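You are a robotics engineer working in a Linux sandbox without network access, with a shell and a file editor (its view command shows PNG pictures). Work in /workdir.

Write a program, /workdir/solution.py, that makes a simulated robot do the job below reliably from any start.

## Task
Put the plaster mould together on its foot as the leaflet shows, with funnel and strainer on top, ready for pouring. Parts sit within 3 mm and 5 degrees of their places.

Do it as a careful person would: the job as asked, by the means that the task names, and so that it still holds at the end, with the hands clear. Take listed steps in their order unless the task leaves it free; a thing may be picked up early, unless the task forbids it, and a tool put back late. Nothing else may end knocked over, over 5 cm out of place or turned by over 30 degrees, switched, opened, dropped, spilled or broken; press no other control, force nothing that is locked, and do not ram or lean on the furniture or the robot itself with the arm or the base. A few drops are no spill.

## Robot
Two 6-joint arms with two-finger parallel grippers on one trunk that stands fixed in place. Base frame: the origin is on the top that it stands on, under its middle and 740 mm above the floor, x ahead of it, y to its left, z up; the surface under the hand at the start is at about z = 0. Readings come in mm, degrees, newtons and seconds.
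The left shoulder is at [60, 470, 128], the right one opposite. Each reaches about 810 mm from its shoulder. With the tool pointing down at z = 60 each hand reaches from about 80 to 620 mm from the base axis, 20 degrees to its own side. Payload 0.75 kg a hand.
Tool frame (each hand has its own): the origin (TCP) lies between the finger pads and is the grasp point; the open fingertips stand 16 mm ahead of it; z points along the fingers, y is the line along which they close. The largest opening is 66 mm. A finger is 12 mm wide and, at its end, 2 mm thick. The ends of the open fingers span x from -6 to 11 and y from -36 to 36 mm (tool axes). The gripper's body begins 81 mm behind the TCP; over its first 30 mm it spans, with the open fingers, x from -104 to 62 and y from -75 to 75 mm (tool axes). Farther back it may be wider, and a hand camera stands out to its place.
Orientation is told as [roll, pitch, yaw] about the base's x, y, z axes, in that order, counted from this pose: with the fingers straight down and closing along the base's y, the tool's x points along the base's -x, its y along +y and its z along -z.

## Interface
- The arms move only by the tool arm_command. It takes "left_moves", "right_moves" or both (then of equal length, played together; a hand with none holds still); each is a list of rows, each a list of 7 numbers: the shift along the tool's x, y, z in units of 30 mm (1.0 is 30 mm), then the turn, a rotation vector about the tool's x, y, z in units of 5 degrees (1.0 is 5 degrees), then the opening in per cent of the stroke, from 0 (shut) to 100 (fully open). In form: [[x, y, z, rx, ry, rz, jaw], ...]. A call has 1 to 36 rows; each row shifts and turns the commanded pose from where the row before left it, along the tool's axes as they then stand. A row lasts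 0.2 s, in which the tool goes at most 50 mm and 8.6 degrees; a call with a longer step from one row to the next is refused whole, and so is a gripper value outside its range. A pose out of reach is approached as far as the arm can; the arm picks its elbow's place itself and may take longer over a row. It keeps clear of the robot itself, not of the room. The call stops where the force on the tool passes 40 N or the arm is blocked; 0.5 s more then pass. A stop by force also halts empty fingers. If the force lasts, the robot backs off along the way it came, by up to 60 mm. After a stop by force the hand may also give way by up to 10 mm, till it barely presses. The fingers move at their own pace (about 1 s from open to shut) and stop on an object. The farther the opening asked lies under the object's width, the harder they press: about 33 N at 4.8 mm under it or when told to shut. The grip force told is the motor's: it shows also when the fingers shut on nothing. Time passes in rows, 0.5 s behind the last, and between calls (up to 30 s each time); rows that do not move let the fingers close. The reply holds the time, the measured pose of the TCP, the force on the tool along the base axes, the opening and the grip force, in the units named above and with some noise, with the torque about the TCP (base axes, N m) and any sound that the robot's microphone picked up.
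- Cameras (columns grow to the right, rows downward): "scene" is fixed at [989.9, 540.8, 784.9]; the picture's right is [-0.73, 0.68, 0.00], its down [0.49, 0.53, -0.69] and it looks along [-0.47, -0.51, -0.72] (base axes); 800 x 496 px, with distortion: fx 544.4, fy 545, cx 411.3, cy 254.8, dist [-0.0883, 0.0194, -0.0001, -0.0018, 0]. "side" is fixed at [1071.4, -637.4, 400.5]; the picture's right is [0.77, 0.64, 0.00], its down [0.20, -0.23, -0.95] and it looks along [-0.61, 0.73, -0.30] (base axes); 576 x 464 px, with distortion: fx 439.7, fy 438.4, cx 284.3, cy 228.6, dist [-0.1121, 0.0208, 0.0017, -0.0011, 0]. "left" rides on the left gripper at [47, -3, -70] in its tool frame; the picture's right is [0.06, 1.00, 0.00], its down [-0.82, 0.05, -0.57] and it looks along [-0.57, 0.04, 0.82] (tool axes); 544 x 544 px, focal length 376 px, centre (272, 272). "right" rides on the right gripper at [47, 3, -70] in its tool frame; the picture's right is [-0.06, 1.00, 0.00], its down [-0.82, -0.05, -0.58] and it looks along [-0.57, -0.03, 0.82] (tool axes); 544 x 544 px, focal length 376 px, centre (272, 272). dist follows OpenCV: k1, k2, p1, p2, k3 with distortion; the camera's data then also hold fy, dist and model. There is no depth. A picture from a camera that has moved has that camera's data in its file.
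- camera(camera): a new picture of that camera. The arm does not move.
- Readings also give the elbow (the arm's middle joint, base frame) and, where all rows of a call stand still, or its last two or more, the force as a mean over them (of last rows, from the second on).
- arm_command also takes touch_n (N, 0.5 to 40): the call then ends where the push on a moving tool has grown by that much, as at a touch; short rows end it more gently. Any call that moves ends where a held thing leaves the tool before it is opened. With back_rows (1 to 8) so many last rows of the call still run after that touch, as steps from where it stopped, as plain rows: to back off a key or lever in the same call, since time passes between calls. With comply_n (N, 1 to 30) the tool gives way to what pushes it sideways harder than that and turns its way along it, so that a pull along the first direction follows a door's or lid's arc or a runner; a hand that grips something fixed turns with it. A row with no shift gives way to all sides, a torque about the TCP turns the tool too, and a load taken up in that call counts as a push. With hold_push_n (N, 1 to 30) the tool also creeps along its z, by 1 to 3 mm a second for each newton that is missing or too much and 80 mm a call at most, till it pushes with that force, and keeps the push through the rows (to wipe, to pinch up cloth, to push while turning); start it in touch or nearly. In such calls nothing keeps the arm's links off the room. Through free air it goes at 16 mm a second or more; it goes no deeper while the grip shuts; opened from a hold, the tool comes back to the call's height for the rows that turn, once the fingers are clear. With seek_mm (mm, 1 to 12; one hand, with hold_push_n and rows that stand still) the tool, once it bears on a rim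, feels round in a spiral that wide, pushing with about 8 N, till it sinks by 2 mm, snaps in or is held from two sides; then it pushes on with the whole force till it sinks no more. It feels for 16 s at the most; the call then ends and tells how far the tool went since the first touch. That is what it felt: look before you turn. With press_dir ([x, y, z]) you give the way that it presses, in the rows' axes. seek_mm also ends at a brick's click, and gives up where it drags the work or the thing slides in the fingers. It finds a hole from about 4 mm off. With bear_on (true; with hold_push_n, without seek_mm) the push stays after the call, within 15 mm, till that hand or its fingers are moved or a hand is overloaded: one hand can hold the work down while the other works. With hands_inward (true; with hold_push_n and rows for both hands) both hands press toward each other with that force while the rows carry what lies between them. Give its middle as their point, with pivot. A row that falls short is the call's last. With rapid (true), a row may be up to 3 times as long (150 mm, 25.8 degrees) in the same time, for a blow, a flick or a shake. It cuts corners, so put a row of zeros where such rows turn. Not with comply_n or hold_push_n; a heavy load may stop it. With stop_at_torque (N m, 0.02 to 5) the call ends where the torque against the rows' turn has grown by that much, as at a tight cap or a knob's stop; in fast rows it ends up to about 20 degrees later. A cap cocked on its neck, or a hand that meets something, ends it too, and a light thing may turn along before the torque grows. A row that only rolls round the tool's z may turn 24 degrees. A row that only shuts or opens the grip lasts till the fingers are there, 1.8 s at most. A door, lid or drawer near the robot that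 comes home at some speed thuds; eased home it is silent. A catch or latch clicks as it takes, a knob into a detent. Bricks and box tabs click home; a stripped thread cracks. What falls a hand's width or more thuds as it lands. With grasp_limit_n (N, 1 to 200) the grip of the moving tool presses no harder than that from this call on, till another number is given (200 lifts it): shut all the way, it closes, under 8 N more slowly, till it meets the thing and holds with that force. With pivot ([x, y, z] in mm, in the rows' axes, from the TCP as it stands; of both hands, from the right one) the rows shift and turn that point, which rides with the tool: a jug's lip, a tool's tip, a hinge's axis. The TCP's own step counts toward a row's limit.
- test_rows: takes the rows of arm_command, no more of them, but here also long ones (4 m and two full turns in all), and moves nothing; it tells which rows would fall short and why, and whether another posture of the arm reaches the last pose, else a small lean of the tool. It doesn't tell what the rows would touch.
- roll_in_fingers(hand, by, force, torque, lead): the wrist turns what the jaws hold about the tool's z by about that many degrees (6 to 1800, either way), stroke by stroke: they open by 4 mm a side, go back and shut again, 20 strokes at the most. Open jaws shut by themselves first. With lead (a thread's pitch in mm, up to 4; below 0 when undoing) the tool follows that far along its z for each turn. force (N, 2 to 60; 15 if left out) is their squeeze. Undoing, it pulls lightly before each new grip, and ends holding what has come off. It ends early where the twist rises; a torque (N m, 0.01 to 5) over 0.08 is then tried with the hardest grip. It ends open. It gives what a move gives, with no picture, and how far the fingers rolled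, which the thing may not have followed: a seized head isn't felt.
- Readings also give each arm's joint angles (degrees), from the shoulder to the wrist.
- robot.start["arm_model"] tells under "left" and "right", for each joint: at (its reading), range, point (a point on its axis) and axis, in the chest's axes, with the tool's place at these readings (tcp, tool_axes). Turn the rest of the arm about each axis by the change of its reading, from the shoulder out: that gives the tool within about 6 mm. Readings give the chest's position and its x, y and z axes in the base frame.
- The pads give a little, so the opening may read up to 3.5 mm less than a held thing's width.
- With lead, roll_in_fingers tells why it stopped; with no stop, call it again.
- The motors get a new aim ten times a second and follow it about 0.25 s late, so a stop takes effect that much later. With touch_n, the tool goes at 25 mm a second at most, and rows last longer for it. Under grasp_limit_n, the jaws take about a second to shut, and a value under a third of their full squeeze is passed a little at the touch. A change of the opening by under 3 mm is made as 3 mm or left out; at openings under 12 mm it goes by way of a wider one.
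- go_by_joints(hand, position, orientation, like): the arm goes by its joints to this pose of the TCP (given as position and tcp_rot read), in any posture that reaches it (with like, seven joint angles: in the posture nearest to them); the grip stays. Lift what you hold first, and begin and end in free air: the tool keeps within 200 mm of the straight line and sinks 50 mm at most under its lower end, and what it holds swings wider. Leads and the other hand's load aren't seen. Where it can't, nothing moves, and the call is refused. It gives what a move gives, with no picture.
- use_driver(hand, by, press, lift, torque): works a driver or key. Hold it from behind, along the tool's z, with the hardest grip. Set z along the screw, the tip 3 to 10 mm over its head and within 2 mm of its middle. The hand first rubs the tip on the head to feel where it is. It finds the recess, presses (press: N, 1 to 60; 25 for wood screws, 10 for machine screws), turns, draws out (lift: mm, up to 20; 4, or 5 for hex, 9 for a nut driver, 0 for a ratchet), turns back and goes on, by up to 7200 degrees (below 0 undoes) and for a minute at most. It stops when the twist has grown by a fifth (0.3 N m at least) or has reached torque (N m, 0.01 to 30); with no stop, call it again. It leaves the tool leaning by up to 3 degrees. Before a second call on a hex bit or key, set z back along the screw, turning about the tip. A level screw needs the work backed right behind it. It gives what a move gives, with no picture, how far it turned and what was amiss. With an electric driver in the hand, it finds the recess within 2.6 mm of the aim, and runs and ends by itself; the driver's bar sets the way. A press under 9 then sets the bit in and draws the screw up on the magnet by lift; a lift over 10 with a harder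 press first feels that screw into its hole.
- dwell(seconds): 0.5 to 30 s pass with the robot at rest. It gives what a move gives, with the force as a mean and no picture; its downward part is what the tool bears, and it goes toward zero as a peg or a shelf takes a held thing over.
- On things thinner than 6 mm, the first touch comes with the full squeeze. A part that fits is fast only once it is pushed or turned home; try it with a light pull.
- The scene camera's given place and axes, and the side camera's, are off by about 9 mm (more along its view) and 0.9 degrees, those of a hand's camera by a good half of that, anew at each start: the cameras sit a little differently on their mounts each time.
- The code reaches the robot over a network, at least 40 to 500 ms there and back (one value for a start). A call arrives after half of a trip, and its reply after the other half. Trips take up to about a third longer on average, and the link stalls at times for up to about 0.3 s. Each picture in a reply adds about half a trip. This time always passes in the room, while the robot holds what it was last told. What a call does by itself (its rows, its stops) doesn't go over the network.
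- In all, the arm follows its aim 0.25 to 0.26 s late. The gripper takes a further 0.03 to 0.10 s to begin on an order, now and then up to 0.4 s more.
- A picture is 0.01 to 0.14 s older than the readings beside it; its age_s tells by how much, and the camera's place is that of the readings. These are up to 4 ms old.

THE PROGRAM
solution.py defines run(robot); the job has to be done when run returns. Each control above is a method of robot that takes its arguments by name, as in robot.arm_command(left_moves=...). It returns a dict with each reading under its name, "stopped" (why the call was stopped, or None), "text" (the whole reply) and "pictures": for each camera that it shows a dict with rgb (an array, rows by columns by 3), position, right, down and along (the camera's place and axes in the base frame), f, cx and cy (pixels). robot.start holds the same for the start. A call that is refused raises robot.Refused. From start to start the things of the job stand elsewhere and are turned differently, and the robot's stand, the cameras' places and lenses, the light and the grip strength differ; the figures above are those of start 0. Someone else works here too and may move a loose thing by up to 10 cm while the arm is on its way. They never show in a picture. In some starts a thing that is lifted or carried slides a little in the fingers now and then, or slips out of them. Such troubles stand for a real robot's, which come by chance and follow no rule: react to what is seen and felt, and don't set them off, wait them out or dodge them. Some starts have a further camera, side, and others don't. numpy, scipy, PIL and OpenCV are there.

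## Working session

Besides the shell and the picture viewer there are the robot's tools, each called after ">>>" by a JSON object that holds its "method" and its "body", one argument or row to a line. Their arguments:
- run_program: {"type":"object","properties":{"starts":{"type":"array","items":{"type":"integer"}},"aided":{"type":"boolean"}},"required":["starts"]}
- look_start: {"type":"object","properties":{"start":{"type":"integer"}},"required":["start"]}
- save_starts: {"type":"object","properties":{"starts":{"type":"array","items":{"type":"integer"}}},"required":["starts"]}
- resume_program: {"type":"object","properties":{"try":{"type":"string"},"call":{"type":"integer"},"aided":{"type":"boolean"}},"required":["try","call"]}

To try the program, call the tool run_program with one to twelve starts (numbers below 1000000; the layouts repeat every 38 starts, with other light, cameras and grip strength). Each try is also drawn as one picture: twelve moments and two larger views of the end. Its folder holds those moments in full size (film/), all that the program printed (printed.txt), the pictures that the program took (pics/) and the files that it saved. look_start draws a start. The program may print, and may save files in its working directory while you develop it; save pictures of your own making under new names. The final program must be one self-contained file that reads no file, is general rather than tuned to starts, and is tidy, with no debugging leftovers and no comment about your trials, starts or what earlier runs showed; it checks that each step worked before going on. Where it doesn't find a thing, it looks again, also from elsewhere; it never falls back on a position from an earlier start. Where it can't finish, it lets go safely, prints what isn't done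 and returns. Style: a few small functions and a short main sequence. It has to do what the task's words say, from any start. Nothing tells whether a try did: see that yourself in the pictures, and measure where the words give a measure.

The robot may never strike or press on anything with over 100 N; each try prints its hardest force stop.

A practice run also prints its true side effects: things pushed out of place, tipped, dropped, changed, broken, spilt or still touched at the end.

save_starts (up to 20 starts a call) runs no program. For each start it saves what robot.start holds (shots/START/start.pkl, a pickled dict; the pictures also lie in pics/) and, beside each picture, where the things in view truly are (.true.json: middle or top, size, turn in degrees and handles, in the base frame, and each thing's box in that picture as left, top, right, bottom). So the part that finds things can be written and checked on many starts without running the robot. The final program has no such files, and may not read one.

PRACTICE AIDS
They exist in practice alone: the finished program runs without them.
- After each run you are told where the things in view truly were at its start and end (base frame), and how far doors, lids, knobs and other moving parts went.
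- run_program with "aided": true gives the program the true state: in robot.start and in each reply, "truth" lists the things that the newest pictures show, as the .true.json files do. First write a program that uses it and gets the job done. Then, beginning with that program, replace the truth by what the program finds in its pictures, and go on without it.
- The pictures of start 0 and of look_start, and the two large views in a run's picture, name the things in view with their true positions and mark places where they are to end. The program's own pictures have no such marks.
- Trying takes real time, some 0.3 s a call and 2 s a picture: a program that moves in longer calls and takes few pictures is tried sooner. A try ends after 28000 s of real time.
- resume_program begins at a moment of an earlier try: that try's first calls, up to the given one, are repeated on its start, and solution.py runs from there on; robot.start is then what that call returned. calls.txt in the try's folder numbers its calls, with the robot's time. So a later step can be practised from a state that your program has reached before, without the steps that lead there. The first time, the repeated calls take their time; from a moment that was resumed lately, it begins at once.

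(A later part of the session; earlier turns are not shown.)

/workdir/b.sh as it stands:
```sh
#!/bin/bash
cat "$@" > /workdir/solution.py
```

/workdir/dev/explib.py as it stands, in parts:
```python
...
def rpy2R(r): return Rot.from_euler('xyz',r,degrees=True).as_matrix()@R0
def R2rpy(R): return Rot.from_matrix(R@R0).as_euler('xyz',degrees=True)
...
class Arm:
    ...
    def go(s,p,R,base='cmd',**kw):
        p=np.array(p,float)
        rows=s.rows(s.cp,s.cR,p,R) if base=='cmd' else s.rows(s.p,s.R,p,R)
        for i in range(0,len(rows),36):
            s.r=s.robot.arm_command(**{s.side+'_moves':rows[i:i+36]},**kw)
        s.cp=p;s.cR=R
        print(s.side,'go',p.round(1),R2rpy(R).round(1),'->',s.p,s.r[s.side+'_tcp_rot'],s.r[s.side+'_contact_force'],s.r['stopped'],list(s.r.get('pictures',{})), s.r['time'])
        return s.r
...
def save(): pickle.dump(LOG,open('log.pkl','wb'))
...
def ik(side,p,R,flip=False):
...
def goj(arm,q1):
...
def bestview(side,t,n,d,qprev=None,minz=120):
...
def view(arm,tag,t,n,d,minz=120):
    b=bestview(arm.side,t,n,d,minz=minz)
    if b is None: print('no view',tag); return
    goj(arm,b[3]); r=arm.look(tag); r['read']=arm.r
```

>>> {"method": "run_program", "body": {
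  "starts": [0],
  "aided": true
}}

```text
start 0: the program ran to its end; ended at 45 s after 24 calls; force stops 0; side effects: none; picture: runs/005_start0/film.png
truly, at the start (base frame, mm): mould foot middle [470.0, 40.0, 15.0], turned 90.0 degrees; mould wall middle [586.0, -317.0, 55.0], turned -174.0 degrees; mould wall middle [497.0, -199.0, 55.0], turned -170.0 degrees; mould wall middle [394.0, -297.0, 55.0], turned 50.0 degrees; mould hoop middle [590.0, 295.0, 19.0], turned 100.0 degrees; pouring collar middle [510.0, 400.0, 25.0], turned 90.0 degrees; slip funnel middle [460.0, 275.0, 42.0], turned 180.0 degrees; slip strainer middle [380.0, 391.0, 21.0], turned -11.0 degrees; mould leaflet middle [164.0, 66.0, 133.0], turned 91.0 degrees; mould wall board middle [495.0, -250.0, 5.0], turned 90.0 degrees; mould fittings board middle [495.0, 330.0, 5.0], turned 90.0 degrees
truly, at the end (base frame, mm): mould foot middle [470.0, 40.0, 15.0], turned 90.0 degrees; mould wall middle [586.0, -317.0, 55.0], turned -174.0 degrees; mould wall middle [497.0, -199.0, 55.0], turned -170.0 degrees; mould wall middle [394.0, -297.0, 55.0], turned 50.0 degrees; mould hoop middle [590.0, 295.0, 19.0], turned 100.0 degrees; pouring collar middle [510.0, 400.0, 25.0], turned 90.0 degrees; slip funnel middle [460.0, 275.0, 42.0], turned 180.0 degrees; slip strainer middle [380.0, 391.0, 21.0], turned -11.0 degrees; mould fittings board middle [495.0, 330.0, 5.0], turned 90.0 degrees; mould wall board middle [495.0, -250.0, 5.0], turned 90.0 degrees; mould leaflet middle [164.0, 66.0, 133.0], turned 91.0 degrees
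right go [ 380. -330.  260.] [0. 0. 0.] -> [ 383.1 -328.9  255.9] [0.3, 0.3, 0.0] [10.3, 4.0, 2.6] None [] 2.0
left go [380. 260. 300.] [0. 0. 0.] -> [376.3 264.  298.3] [0.3, 0.3, 0.3] [-7.2, 5.4, -4.4] None [] 3.5
left goj [298.9  92.6 241.9] [   0.6  -10.8 -171.5] -> [299.5  94.2 241.8] [0.4, -10.8, -171.3] [-7.2, 9.7, -5.2] None 9.3
left goj [187.6 183.3 249. ] [  -6.7  -10.7 -163.2] -> [190.3 179.7 246.3] [-7.4, -11.0, -163.3] [4.8, -7.7, 4.1] None 11.5
left goj [242.7 183.5 169. ] [ -13.9   -9.6 -154.9] -> [241.9 182.4 172.4] [-13.4, -9.7, -154.9] [-0.5, 0.2, 4.2] None 13.5
left goj [294.5 165.9 119.6] [ -20.8   -7.5 -146.8] -> [294.  166.8 119.5] [-20.5, -7.7, -146.9] [-6.3, 7.9, -2.4] None 15.2
left goj [187.6  79.3 249. ] [  -6.7  -10.7 -163.2] -> [190.1  79.  238.5] [-8.0, -10.6, -162.7] [0.9, -2.5, -4.6] None 17.9
left goj [242.7  79.5 169. ] [ -13.9   -9.6 -154.9] -> [242.1  79.  173.9] [-13.6, -9.4, -155.0] [-0.2, -0.9, 3.7] None 19.9
left go [292.7 179.5 169. ] [ -13.9   -9.6 -154.9] -> [293.7 178.7 163.5] [-14.9, -9.9, -154.6] [9.0, -10.0, 1.8] None [] 21.9
left goj [400. 330. 280.] [ 0.  0. -0.] -> [401.5 327.8 272. ] [0.0, 1.5, -0.2] [2.5, -0.8, -2.9] None 27.1
right goj [188.  -62.7 248.7] [ -0.7 -10.6 171.3] -> [188.8 -64.6 250.4] [-0.9, -10.1, 170.9] [-3.8, -9.6, -6.1] None 32.9
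right goj [243.1 -63.3 168.7] [ 13.7  -9.4 154.8] -> [242.3 -65.  169.7] [13.3, -9.1, 155.2] [-6.9, -13.6, -4.1] None 34.9
right goj [294.9 -35.5 119.2] [ 13.7  -9.4 154.8] -> [294.8 -36.7 121.3] [13.5, -9.1, 154.9] [-9.4, -14.7, -3.6] None 37.2
right go [ 344.9 -135.5  119.2] [ 13.7  -9.4 154.8] -> [ 347.1 -133.5  112.2] [14.5, -9.8, 154.4] [11.6, 12.6, -1.0] None [] 39.2
right goj [ 400. -330.  280.] [-0.  0. -0.] -> [ 403.9 -328.3  275. ] [0.5, 0.8, 0.4] [9.5, 4.3, 4.3] None 44.5
```

```bash
cd /workdir && cat > mont.py <<'E'
import sys
from PIL import Image, ImageDraw
def mont(ims,out,cols=3,scale=1,labels=None):
    ims=[Image.open(m) if isinstance(m,str) else (m if isinstance(m,Image.Image) else Image.fromarray(m)) for m in ims]
    ims=[m.convert('RGB').resize((int(m.width*scale),int(m.height*scale)),Image.LANCZOS) for m in ims]
    w=max(m.width for m in ims);h=max(m.height for m in ims)
    W=Image.new('RGB',(w*min(cols,len(ims)),h*((len(ims)+cols-1)//cols)))
    for i,m in enumerate(ims):
        if labels: ImageDraw.Draw(m).text((4,4),str(labels[i]),fill=(255,0,255))
        W.paste(m,((i%cols)*w,(i//cols)*h))
    W.save(out)
if __name__=='__main__':
    mont(sys.argv[4:],sys.argv[1],int(sys.argv[2]),float(sys.argv[3]),[s.split('/')[-1] for s in sys.argv[4:]])
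E
python3 -c "
import pickle
from mont import mont
L=pickle.load(open('runs/005_start0/log.pkl','rb'))
mont([list(r['pictures'].values())[0]['rgb'] for t,r in L],'v/a.png',3,1,[t for t,r in L])
print(L[0][1]['truth'][:2])
"
```

```text
[{'name': 'mould foot', 'centre': [470.0, 40.0, 15.0], 'size': [132.0, 132.0, 30.0], 'yaw': 90.0, 'tilt': 0, 'foot_top_z': [0.0, 30.0]}, {'name': 'mould wall', 'centre': [586.0, -317.0, 55.0], 'size': [76.0, 50.0, 90.0], 'yaw': -174.0, 'tilt': 0, 'foot_top_z': [10.0, 100.0]}]
```

View /workdir/v/a.png

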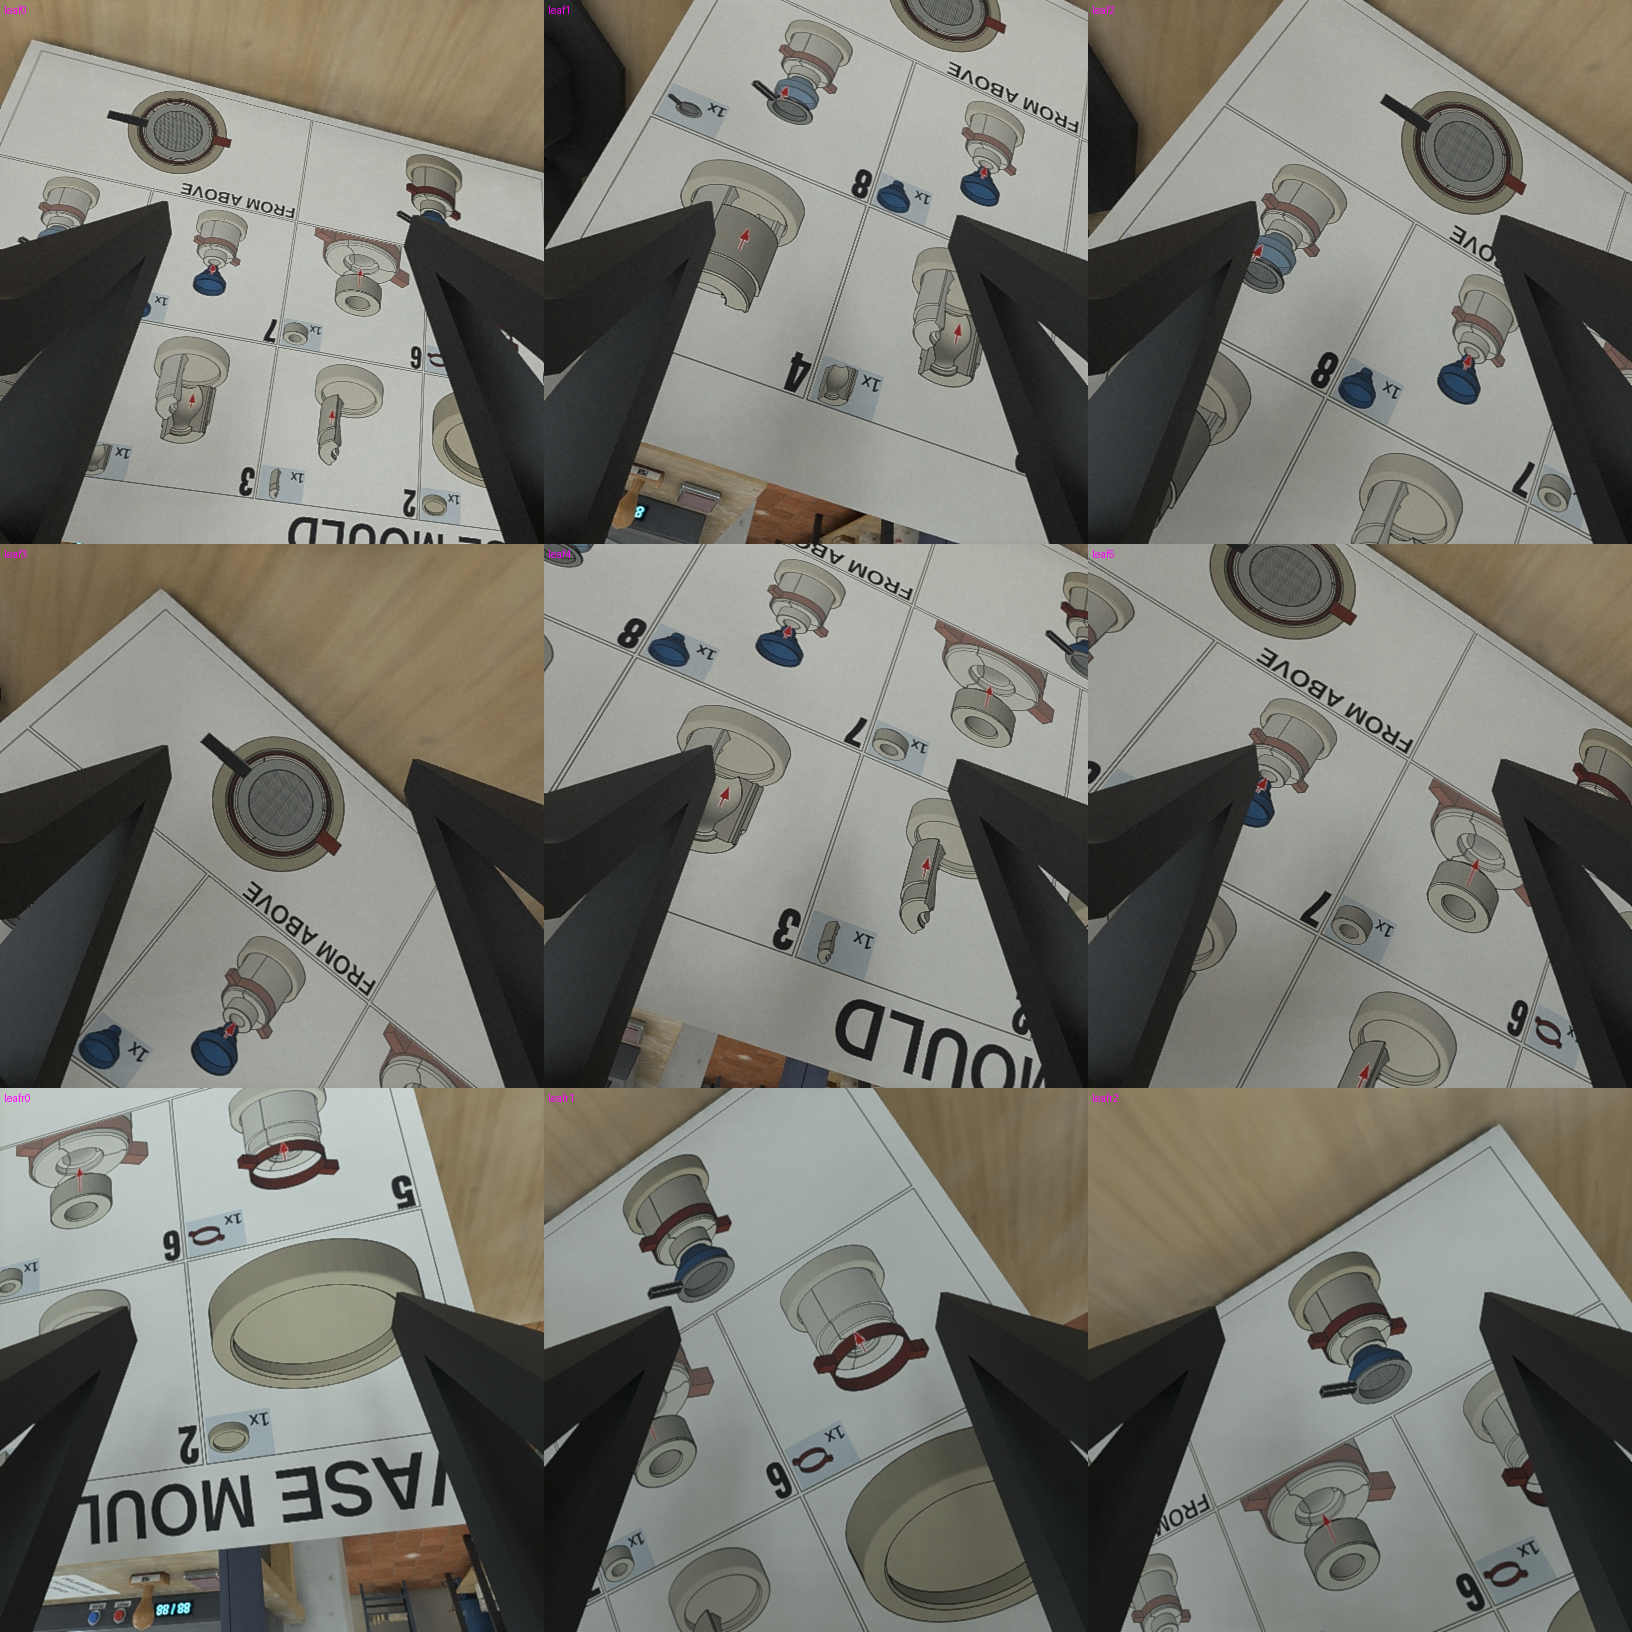

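```bash
cd /workdir && python3 -c "
import pickle
from PIL import Image
from mont import mont
L=dict(pickle.load(open('runs/005_start0/log.pkl','rb')))
def c(t,x,y,r,a):
    im=Image.fromarray(list(L[t]['pictures'].values())[0]['rgb'])
    return im.crop((x-r*1.5,y-r*1.5,x+r*1.5,y+r*1.5)).resize((780,780),Image.LANCZOS).rotate(a,Image.BICUBIC).crop((130,130,650,650))
mont([c('leaf4',385,320,80,190),c('leaf1',405,315,80,190),c('leaf1',195,235,85,200),c('leafr1',305,230,85,155),c('leafr2',230,420,90,160),c('leafr2',260,240,85,160),c('leaf3',275,255,90,220),c('leaf2',175,230,80,210),c('leaf0',190,390,60,190)],'v/a.png',3,1)
"
cat > dev/e1.py <<'E'
def run(robot):
    L=Arm(robot,'left');Rr=Arm(robot,'right')
    Rr.go([380,-330,260],rpy2R([0,0,0]))
    L.go([380,260,300],rpy2R([0,0,0]))
    def d(az,el): 
        az,el=np.radians([az,el]); return [np.cos(az)*np.cos(el),np.sin(az)*np.cos(el),np.sin(el)]
    def via(a):
        a.go(a.cp+[0,0,60],a.cR)
    t=[385,-285,60]
    for i,(az,el,dist) in enumerate([(180,88,190),(110,60,190),(200,55,190),(290,55,190),(20,55,190),(-70,35,190),(-130,30,200),(-30,40,190)]):
        view(Rr,'wall%d'%i,t,d(az,el),dist,125)
    goj(Rr,ik('right',[400,-330,260],rpy2R([0,0,0])))
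    for i,(az,el,dist) in enumerate([(230,60,190),(230,80,190),(230,35,190)]):
        view(Rr,'foot%d'%i,[470,40,20],d(az,el),dist,125)
    goj(Rr,ik('right',[400,-330,260],rpy2R([0,0,0])))
    for nm,t in [('funnel',[460,275,40]),('collar',[510,400,30]),('strainer',[370,391,25]),('hoop',[590,295,20])]:
        for i,(az,el,dist) in enumerate([(160,85,170),(130,55,170),(110,30,170)]):
            view(L,nm+'%d'%i,t,d(az,el),dist,100)
    save()
E
cat > dev/t.py <<'E'
import sys; sys.path.insert(0,'dev')
from explib import *
def d(az,el): 
    az,el=np.radians([az,el]); return [np.cos(az)*np.cos(el),np.sin(az)*np.cos(el),np.sin(el)]
def pr(b): print(b and (b[1].round(),R2rpy(b[2]).round(),b[3].round(),b[4]))
for i,(az,el,dist) in enumerate([(180,88,190),(110,60,190),(200,55,190),(290,55,190),(20,55,190),(-70,35,190),(-130,30,200),(-30,40,190)]): pr(bestview('right',[385,-285,60],d(az,el),dist,minz=125))
for i,(az,el,dist) in enumerate([(230,60,190),(230,80,190),(230,35,190)]): pr(bestview('right',[470,40,20],d(az,el),dist,minz=125))
for nm,t in [('funnel',[460,275,40]),('collar',[510,400,30]),('strainer',[370,391,25]),('hoop',[590,295,20])]:
    for i,(az,el,dist) in enumerate([(160,85,170),(130,55,170),(110,30,170)]): pr(bestview('left',t,d(az,el),dist,minz=100))
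E
python3 dev/t.py; ./b.sh dev/explib.py dev/e1.py
```

```text
(array([ 380., -285.,  166.]), array([  3.,  33., -16.]), array([ 19.,  19.,  83.,  21., 104.,  36.]), 20)
(array([ 365., -235.,  151.]), array([-19.,  12., -34.]), array([ 35.,  21.,  79.,   4., 102.,  68.]), -40)
(array([ 327., -307.,  146.]), array([-0.,  0., 23.]), array([ 32.,  -6., 113.,  -0.,  73.,   8.]), 0)
(array([ 406., -343.,  146.]), array([  6.,   0., 105.]), array([ 20.,   7.,  97.,   0.,  81., -85.]), 10)
(array([ 443., -264.,  146.]), array([  11.,    1., -173.]), array([  33.,   19.,   81.,  -11.,   84., -152.]), 20)
(array([ 415., -367.,  119.]), array([ 16., -18.,  96.]), array([  7.,  15.,  94.,  18.,  87., -96.]), 20)
(array([ 321., -363.,  117.]), array([-20., -21.,  71.]), array([ 21., -27., 143.,   4.,  36., -50.]), -20)
(array([ 456., -326.,  127.]), array([ 22., -11., 129.]), array([  19.,   31.,   67.,    3.,  106., -112.]), 30)
None
None
(array([414., -27.,  79.]), array([ -1., -20.,  54.]), array([52., 32., 74., -1., 54., -1.]), 0)
(array([452., 277., 125.]), array([-6., 31., 14.]), array([ 17.,  33.,  68.,  21., 103.,  33.]), -40)
(array([428., 313., 109.]), array([ -0.,  -0., -54.]), array([ 23.,  11.,  99.,   0.,  70., -31.]), 0)
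(array([434., 345.,  82.]), array([  2., -25., -74.]), array([  7.,   6., 115.,  30.,  50., -84.]), 0)
(array([502., 404., 115.]), array([  1.,  31., -53.]), array([ 16.,  37.,  62., -19., 106., -37.]), 30)
(array([478., 438.,  99.]), array([ -0.,  -0., -54.]), array([  4.,  15.,  95.,   0.,  70., -49.]), 0)
(array([484., 470.,  72.]), array([ -8., -25., -65.]), array([-12.,  20.,  98.,  28.,  68., -91.]), -10)
(array([362., 394., 110.]), array([ -3.,  30., -15.]), array([13., 15., 99.,  2., 96., -1.]), -10)
(array([338., 429.,  94.]), array([ -0.,  -0., -54.]), array([  8.,  -9., 126.,   0.,  62., -45.]), 0)
(array([344., 461.,  67.]), array([ -8., -25., -65.]), array([ -16.,   -2.,  130.,   30.,   60., -100.]), -10)
(array([583., 299., 105.]), array([   3.,   34., -101.]), array([ 30.,  48.,  44., -33.,  95., -73.]), 80)
(array([558., 333.,  89.]), array([ -0.,  -0., -54.]), array([ 15.,  35.,  65.,   0.,  80., -38.]), 0)
(array([564., 365.,  62.]), array([  2., -25., -74.]), array([  3.,  30.,  83.,  27.,  60., -83.]), 0)
```

View /workdir/v/a.png

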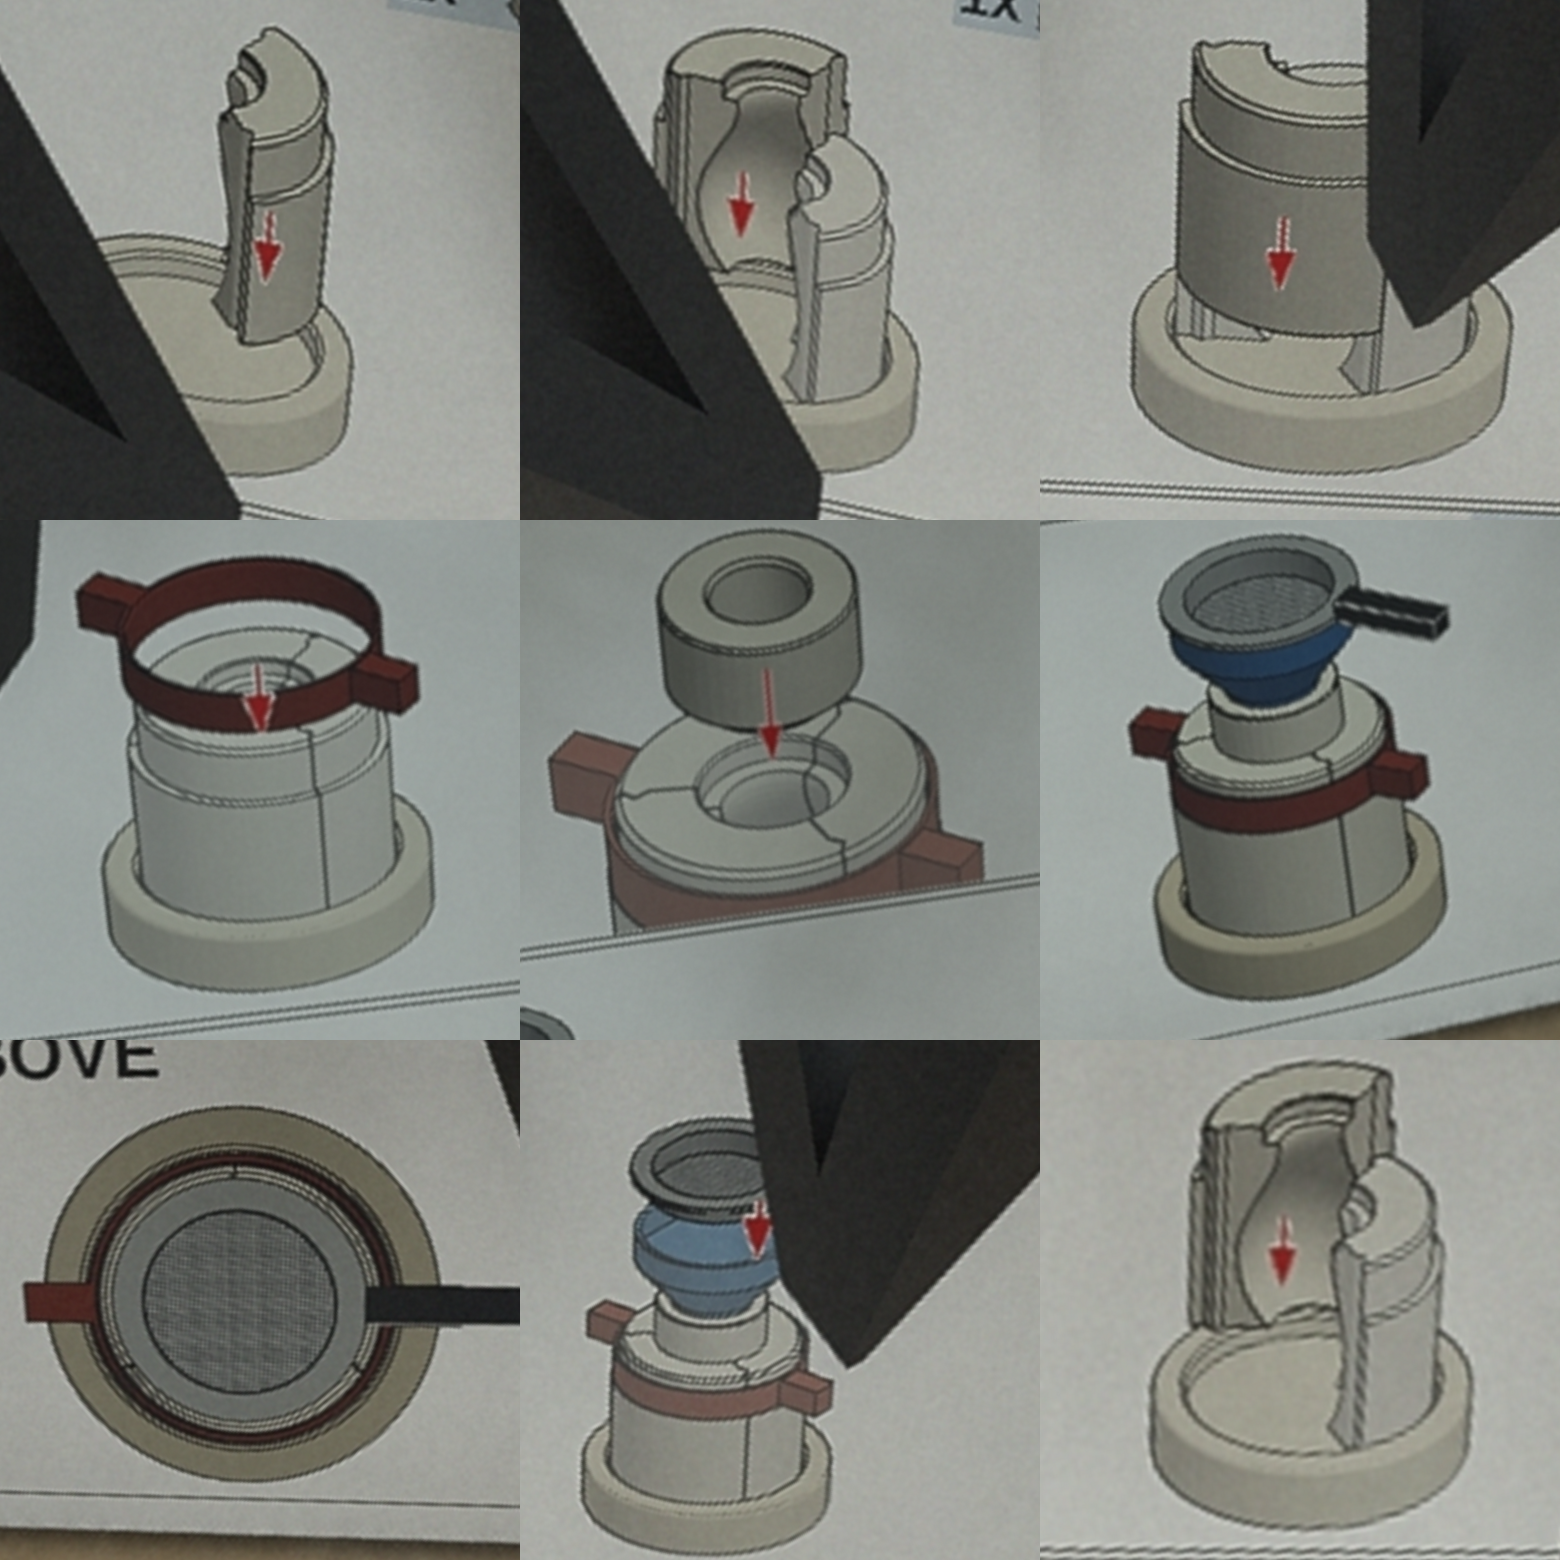

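```bash
cd /workdir && sed -i 's/\[(230,60,190),(230,80,190),(230,35,190)\]/[(230,50,200),(230,35,190),(200,42,200)]/' dev/e1.py && ./b.sh dev/explib.py dev/e1.py
```

```text
(no output)
```

>>> {"method": "run_program", "body": {
  "starts": [0],
  "aided": true
}}

```text
start 0: the program ran to its end; ended at 83 s after 50 calls; force stops 0; side effects: none; picture: runs/006_start0/film.png
truly, at the start (base frame, mm): mould foot middle [470.0, 40.0, 15.0], turned 90.0 degrees; mould wall middle [586.0, -317.0, 55.0], turned -174.0 degrees; mould wall middle [497.0, -199.0, 55.0], turned -170.0 degrees; mould wall middle [394.0, -297.0, 55.0], turned 50.0 degrees; mould hoop middle [590.0, 295.0, 19.0], turned 100.0 degrees; pouring collar middle [510.0, 400.0, 25.0], turned 90.0 degrees; slip funnel middle [460.0, 275.0, 42.0], turned 180.0 degrees; slip strainer middle [380.0, 391.0, 21.0], turned -11.0 degrees; mould leaflet middle [164.0, 66.0, 133.0], turned 91.0 degrees; mould wall board middle [495.0, -250.0, 5.0], turned 90.0 degrees; mould fittings board middle [495.0, 330.0, 5.0], turned 90.0 degrees
truly, at the end (base frame, mm): mould foot middle [470.0, 40.0, 15.0], turned 90.0 degrees; mould wall middle [586.0, -317.0, 55.0], turned -174.0 degrees; mould wall middle [497.0, -199.0, 55.0], turned -170.0 degrees; mould wall middle [492.0, -311.0, 55.0], turned 51.0 degrees; mould hoop middle [590.0, 295.0, 19.0], turned 100.0 degrees; pouring collar middle [510.0, 400.0, 25.0], turned 90.0 degrees; slip funnel middle [460.0, 275.0, 42.0], turned 180.0 degrees; slip strainer middle [380.0, 391.0, 21.0], turned -11.0 degrees; mould fittings board middle [495.0, 330.0, 5.0], turned 90.0 degrees; mould wall board middle [495.0, -250.0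, 5.0], turned 90.0 degrees; pinned tube sponge middle [440.0, 355.0, -358.0], turned -35.0 degrees; pinned rose middle [440.0, 430.0, -366.0], turned 12.0 degrees; peak rock middle [440.0, 235.0, -351.0], turned 90.0 degrees; pinned rose middle [440.0, 505.0, -366.0], turned 59.0 degrees
.  -173. ] -> [ 441.6 -265.1  146. ] [10.6, 0.8, -173.4] [-9.3, -5.6, -1.3] None 19.0
right goj [ 414.7 -367.3  119.3] [ 15.9 -18.5  96.3] -> [ 416.3 -365.8  113.5] [16.6, -19.1, 96.6] [11.5, 1.6, -0.8] None 23.1
right goj [ 320.9 -362.8  116.6] [-20.1 -21.2  71.1] -> [ 321.4 -360.6  117. ] [-19.4, -21.6, 70.8] [6.9, 1.7, 0.7] None 26.1
right goj [ 455.7 -326.4  126.7] [ 22.2 -11.3 128.6] -> [ 453.9 -323.6  126.6] [21.6, -12.0, 128.9] [-12.1, -3.6, -2.9] None 29.9
right goj [ 400. -330.  260.] [-0.  0. -0.] -> [ 401.3 -329.8  256.8] [0.5, 0.8, -0.1] [11.6, 5.0, 5.1] None 35.0
right goj [421.7 -18.1 107.6] [-0.4 -5.  53.4] -> [420.5 -17.7 109.1] [-0.1, -4.6, 53.6] [-11.8, -14.7, -2.3] None 38.1
right goj [414.  -27.2  79.3] [ -1.3 -19.9  53.6] -> [414.9 -26.4  69.4] [-1.3, -18.4, 53.8] [10.2, 13.4, -0.8] None 40.0
right goj [388.2  10.2  96.2] [  6.7 -12.8  15.1] -> [388.4   9.7  98.7] [6.8, -12.8, 15.3] [-9.4, -13.5, -3.0] None 42.6
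right goj [ 400. -330.  260.] [-0.  0. -0.] -> [ 403.1 -328.4  256.5] [0.5, 0.2, 0.2] [9.8, 4.8, 2.9] None 46.4
left goj [451.8 277.  125.2] [-6.  30.6 13.9] -> [450.6 277.2 126.7] [-6.2, 30.5, 13.7] [-6.3, 1.9, 2.0] None 48.5
left goj [427.7 313.4 109.4] [ -0.1  -0.2 -53.5] -> [428.3 312.6 103.3] [-1.2, 0.6, -52.8] [11.3, -4.2, -0.3] None 52.2
left goj [434.4 345.3  81.7] [  1.5 -25.1 -73.9] -> [433.2 344.1  77. ] [0.2, -24.9, -73.7] [10.2, -2.0, -3.1] None 54.8
left goj [502.1 403.5 115.2] [  0.7  30.6 -52.6] -> [501.5 402.7 114.9] [-0.4, 30.0, -53.2] [-13.8, 4.9, -2.1] None 58.3
left goj [477.7 438.4  99.4] [ -0.1  -0.2 -53.5] -> [477.3 437.4  91.8] [-1.6, 0.4, -53.2] [12.4, -0.4, -0.7] None 60.7
left goj [484.1 470.2  71.7] [ -8.  -25.1 -64.8] -> [484.6 470.2  74.6] [-8.1, -25.4, -65.0] [-0.2, 0.7, 3.8] None 63.1
left goj [361.7 393.7 110.2] [ -3.2  29.8 -14.6] -> [361.3 391.8 104.8] [-4.0, 30.7, -15.0] [0.8, -0.7, -4.6] None 66.9
left goj [337.7 429.4  94.4] [ -0.1  -0.2 -53.5] -> [337.1 427.3  92.7] [-1.0, -0.2, -53.2] [9.0, -1.8, -0.3] None 69.8
left goj [344.1 461.2  66.7] [ -8.  -25.1 -64.8] -> [344.4 460.3  69.9] [-7.8, -25.3, -65.0] [1.0, 0.8, 3.8] None 72.1
left goj [583.1 298.8 105.3] [   3.4   34.1 -100.9] -> [581.7 296.7 106.1] [2.6, 33.4, -101.6] [-14.1, 8.5, -1.2] None 76.1
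left goj [557.7 333.4  89.4] [ -0.1  -0.2 -53.5] -> [556.7 333.9  77.2] [-1.3, 1.1, -53.6] [17.8, -4.9, 0.3] None 79.2
left goj [564.4 365.3  61.7] [  1.5 -25.1 -73.9] -> [562.5 364.2  49.1] [-0.3, -24.7, -73.1] [15.1, -0.7, -2.3] None 82.1
```

```bash
cd /workdir && python3 -c "
import pickle
from mont import mont
L=pickle.load(open('runs/006_start0/log.pkl','rb'))
A=L[:11];B=L[11:]
mont([list(r['pictures'].values())[0]['rgb'] for t,r in A],'v/a.png',4,.9,[t for t,r in A])
mont([list(r['pictures'].values())[0]['rgb'][100:444,100:444] for t,r in B],'v/b.png',4,1.3,[t for t,r in B])
for t,r in A: print(t,[(x['centre'],x['yaw']) for x in r['truth'] if x['name']=='mould wall'])
"
```

```text
wall0 [([586.0, -317.0, 55.0], -174.0), ([497.0, -199.0, 55.0], -170.0), ([394.0, -297.0, 55.0], 50.0)]
wall1 [([586.0, -317.0, 55.0], -174.0), ([497.0, -199.0, 55.0], -170.0), ([492.0, -311.0, 55.0], 51.0)]
wall2 [([586.0, -317.0, 55.0], -174.0), ([497.0, -199.0, 55.0], -170.0), ([492.0, -311.0, 55.0], 51.0)]
wall3 [([586.0, -317.0, 55.0], -174.0), ([497.0, -199.0, 55.0], -170.0), ([492.0, -311.0, 55.0], 51.0)]
wall4 [([586.0, -317.0, 55.0], -174.0), ([497.0, -199.0, 55.0], -170.0), ([492.0, -311.0, 55.0], 51.0)]
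wall5 [([586.0, -317.0, 55.0], -174.0), ([497.0, -199.0, 55.0], -170.0), ([492.0, -311.0, 55.0], 51.0)]
wall6 [([586.0, -317.0, 55.0], -174.0), ([497.0, -199.0, 55.0], -170.0), ([492.0, -311.0, 55.0], 51.0)]
wall7 [([586.0, -317.0, 55.0], -174.0), ([497.0, -199.0, 55.0], -170.0), ([492.0, -311.0, 55.0], 51.0)]
foot0 [([586.0, -317.0, 55.0], -174.0), ([497.0, -199.0, 55.0], -170.0), ([492.0, -311.0, 55.0], 51.0)]
foot1 [([586.0, -317.0, 55.0], -174.0), ([497.0, -199.0, 55.0], -170.0), ([492.0, -311.0, 55.0], 51.0)]
foot2 [([586.0, -317.0, 55.0], -174.0), ([497.0, -199.0, 55.0], -170.0), ([492.0, -311.0, 55.0], 51.0)]
```

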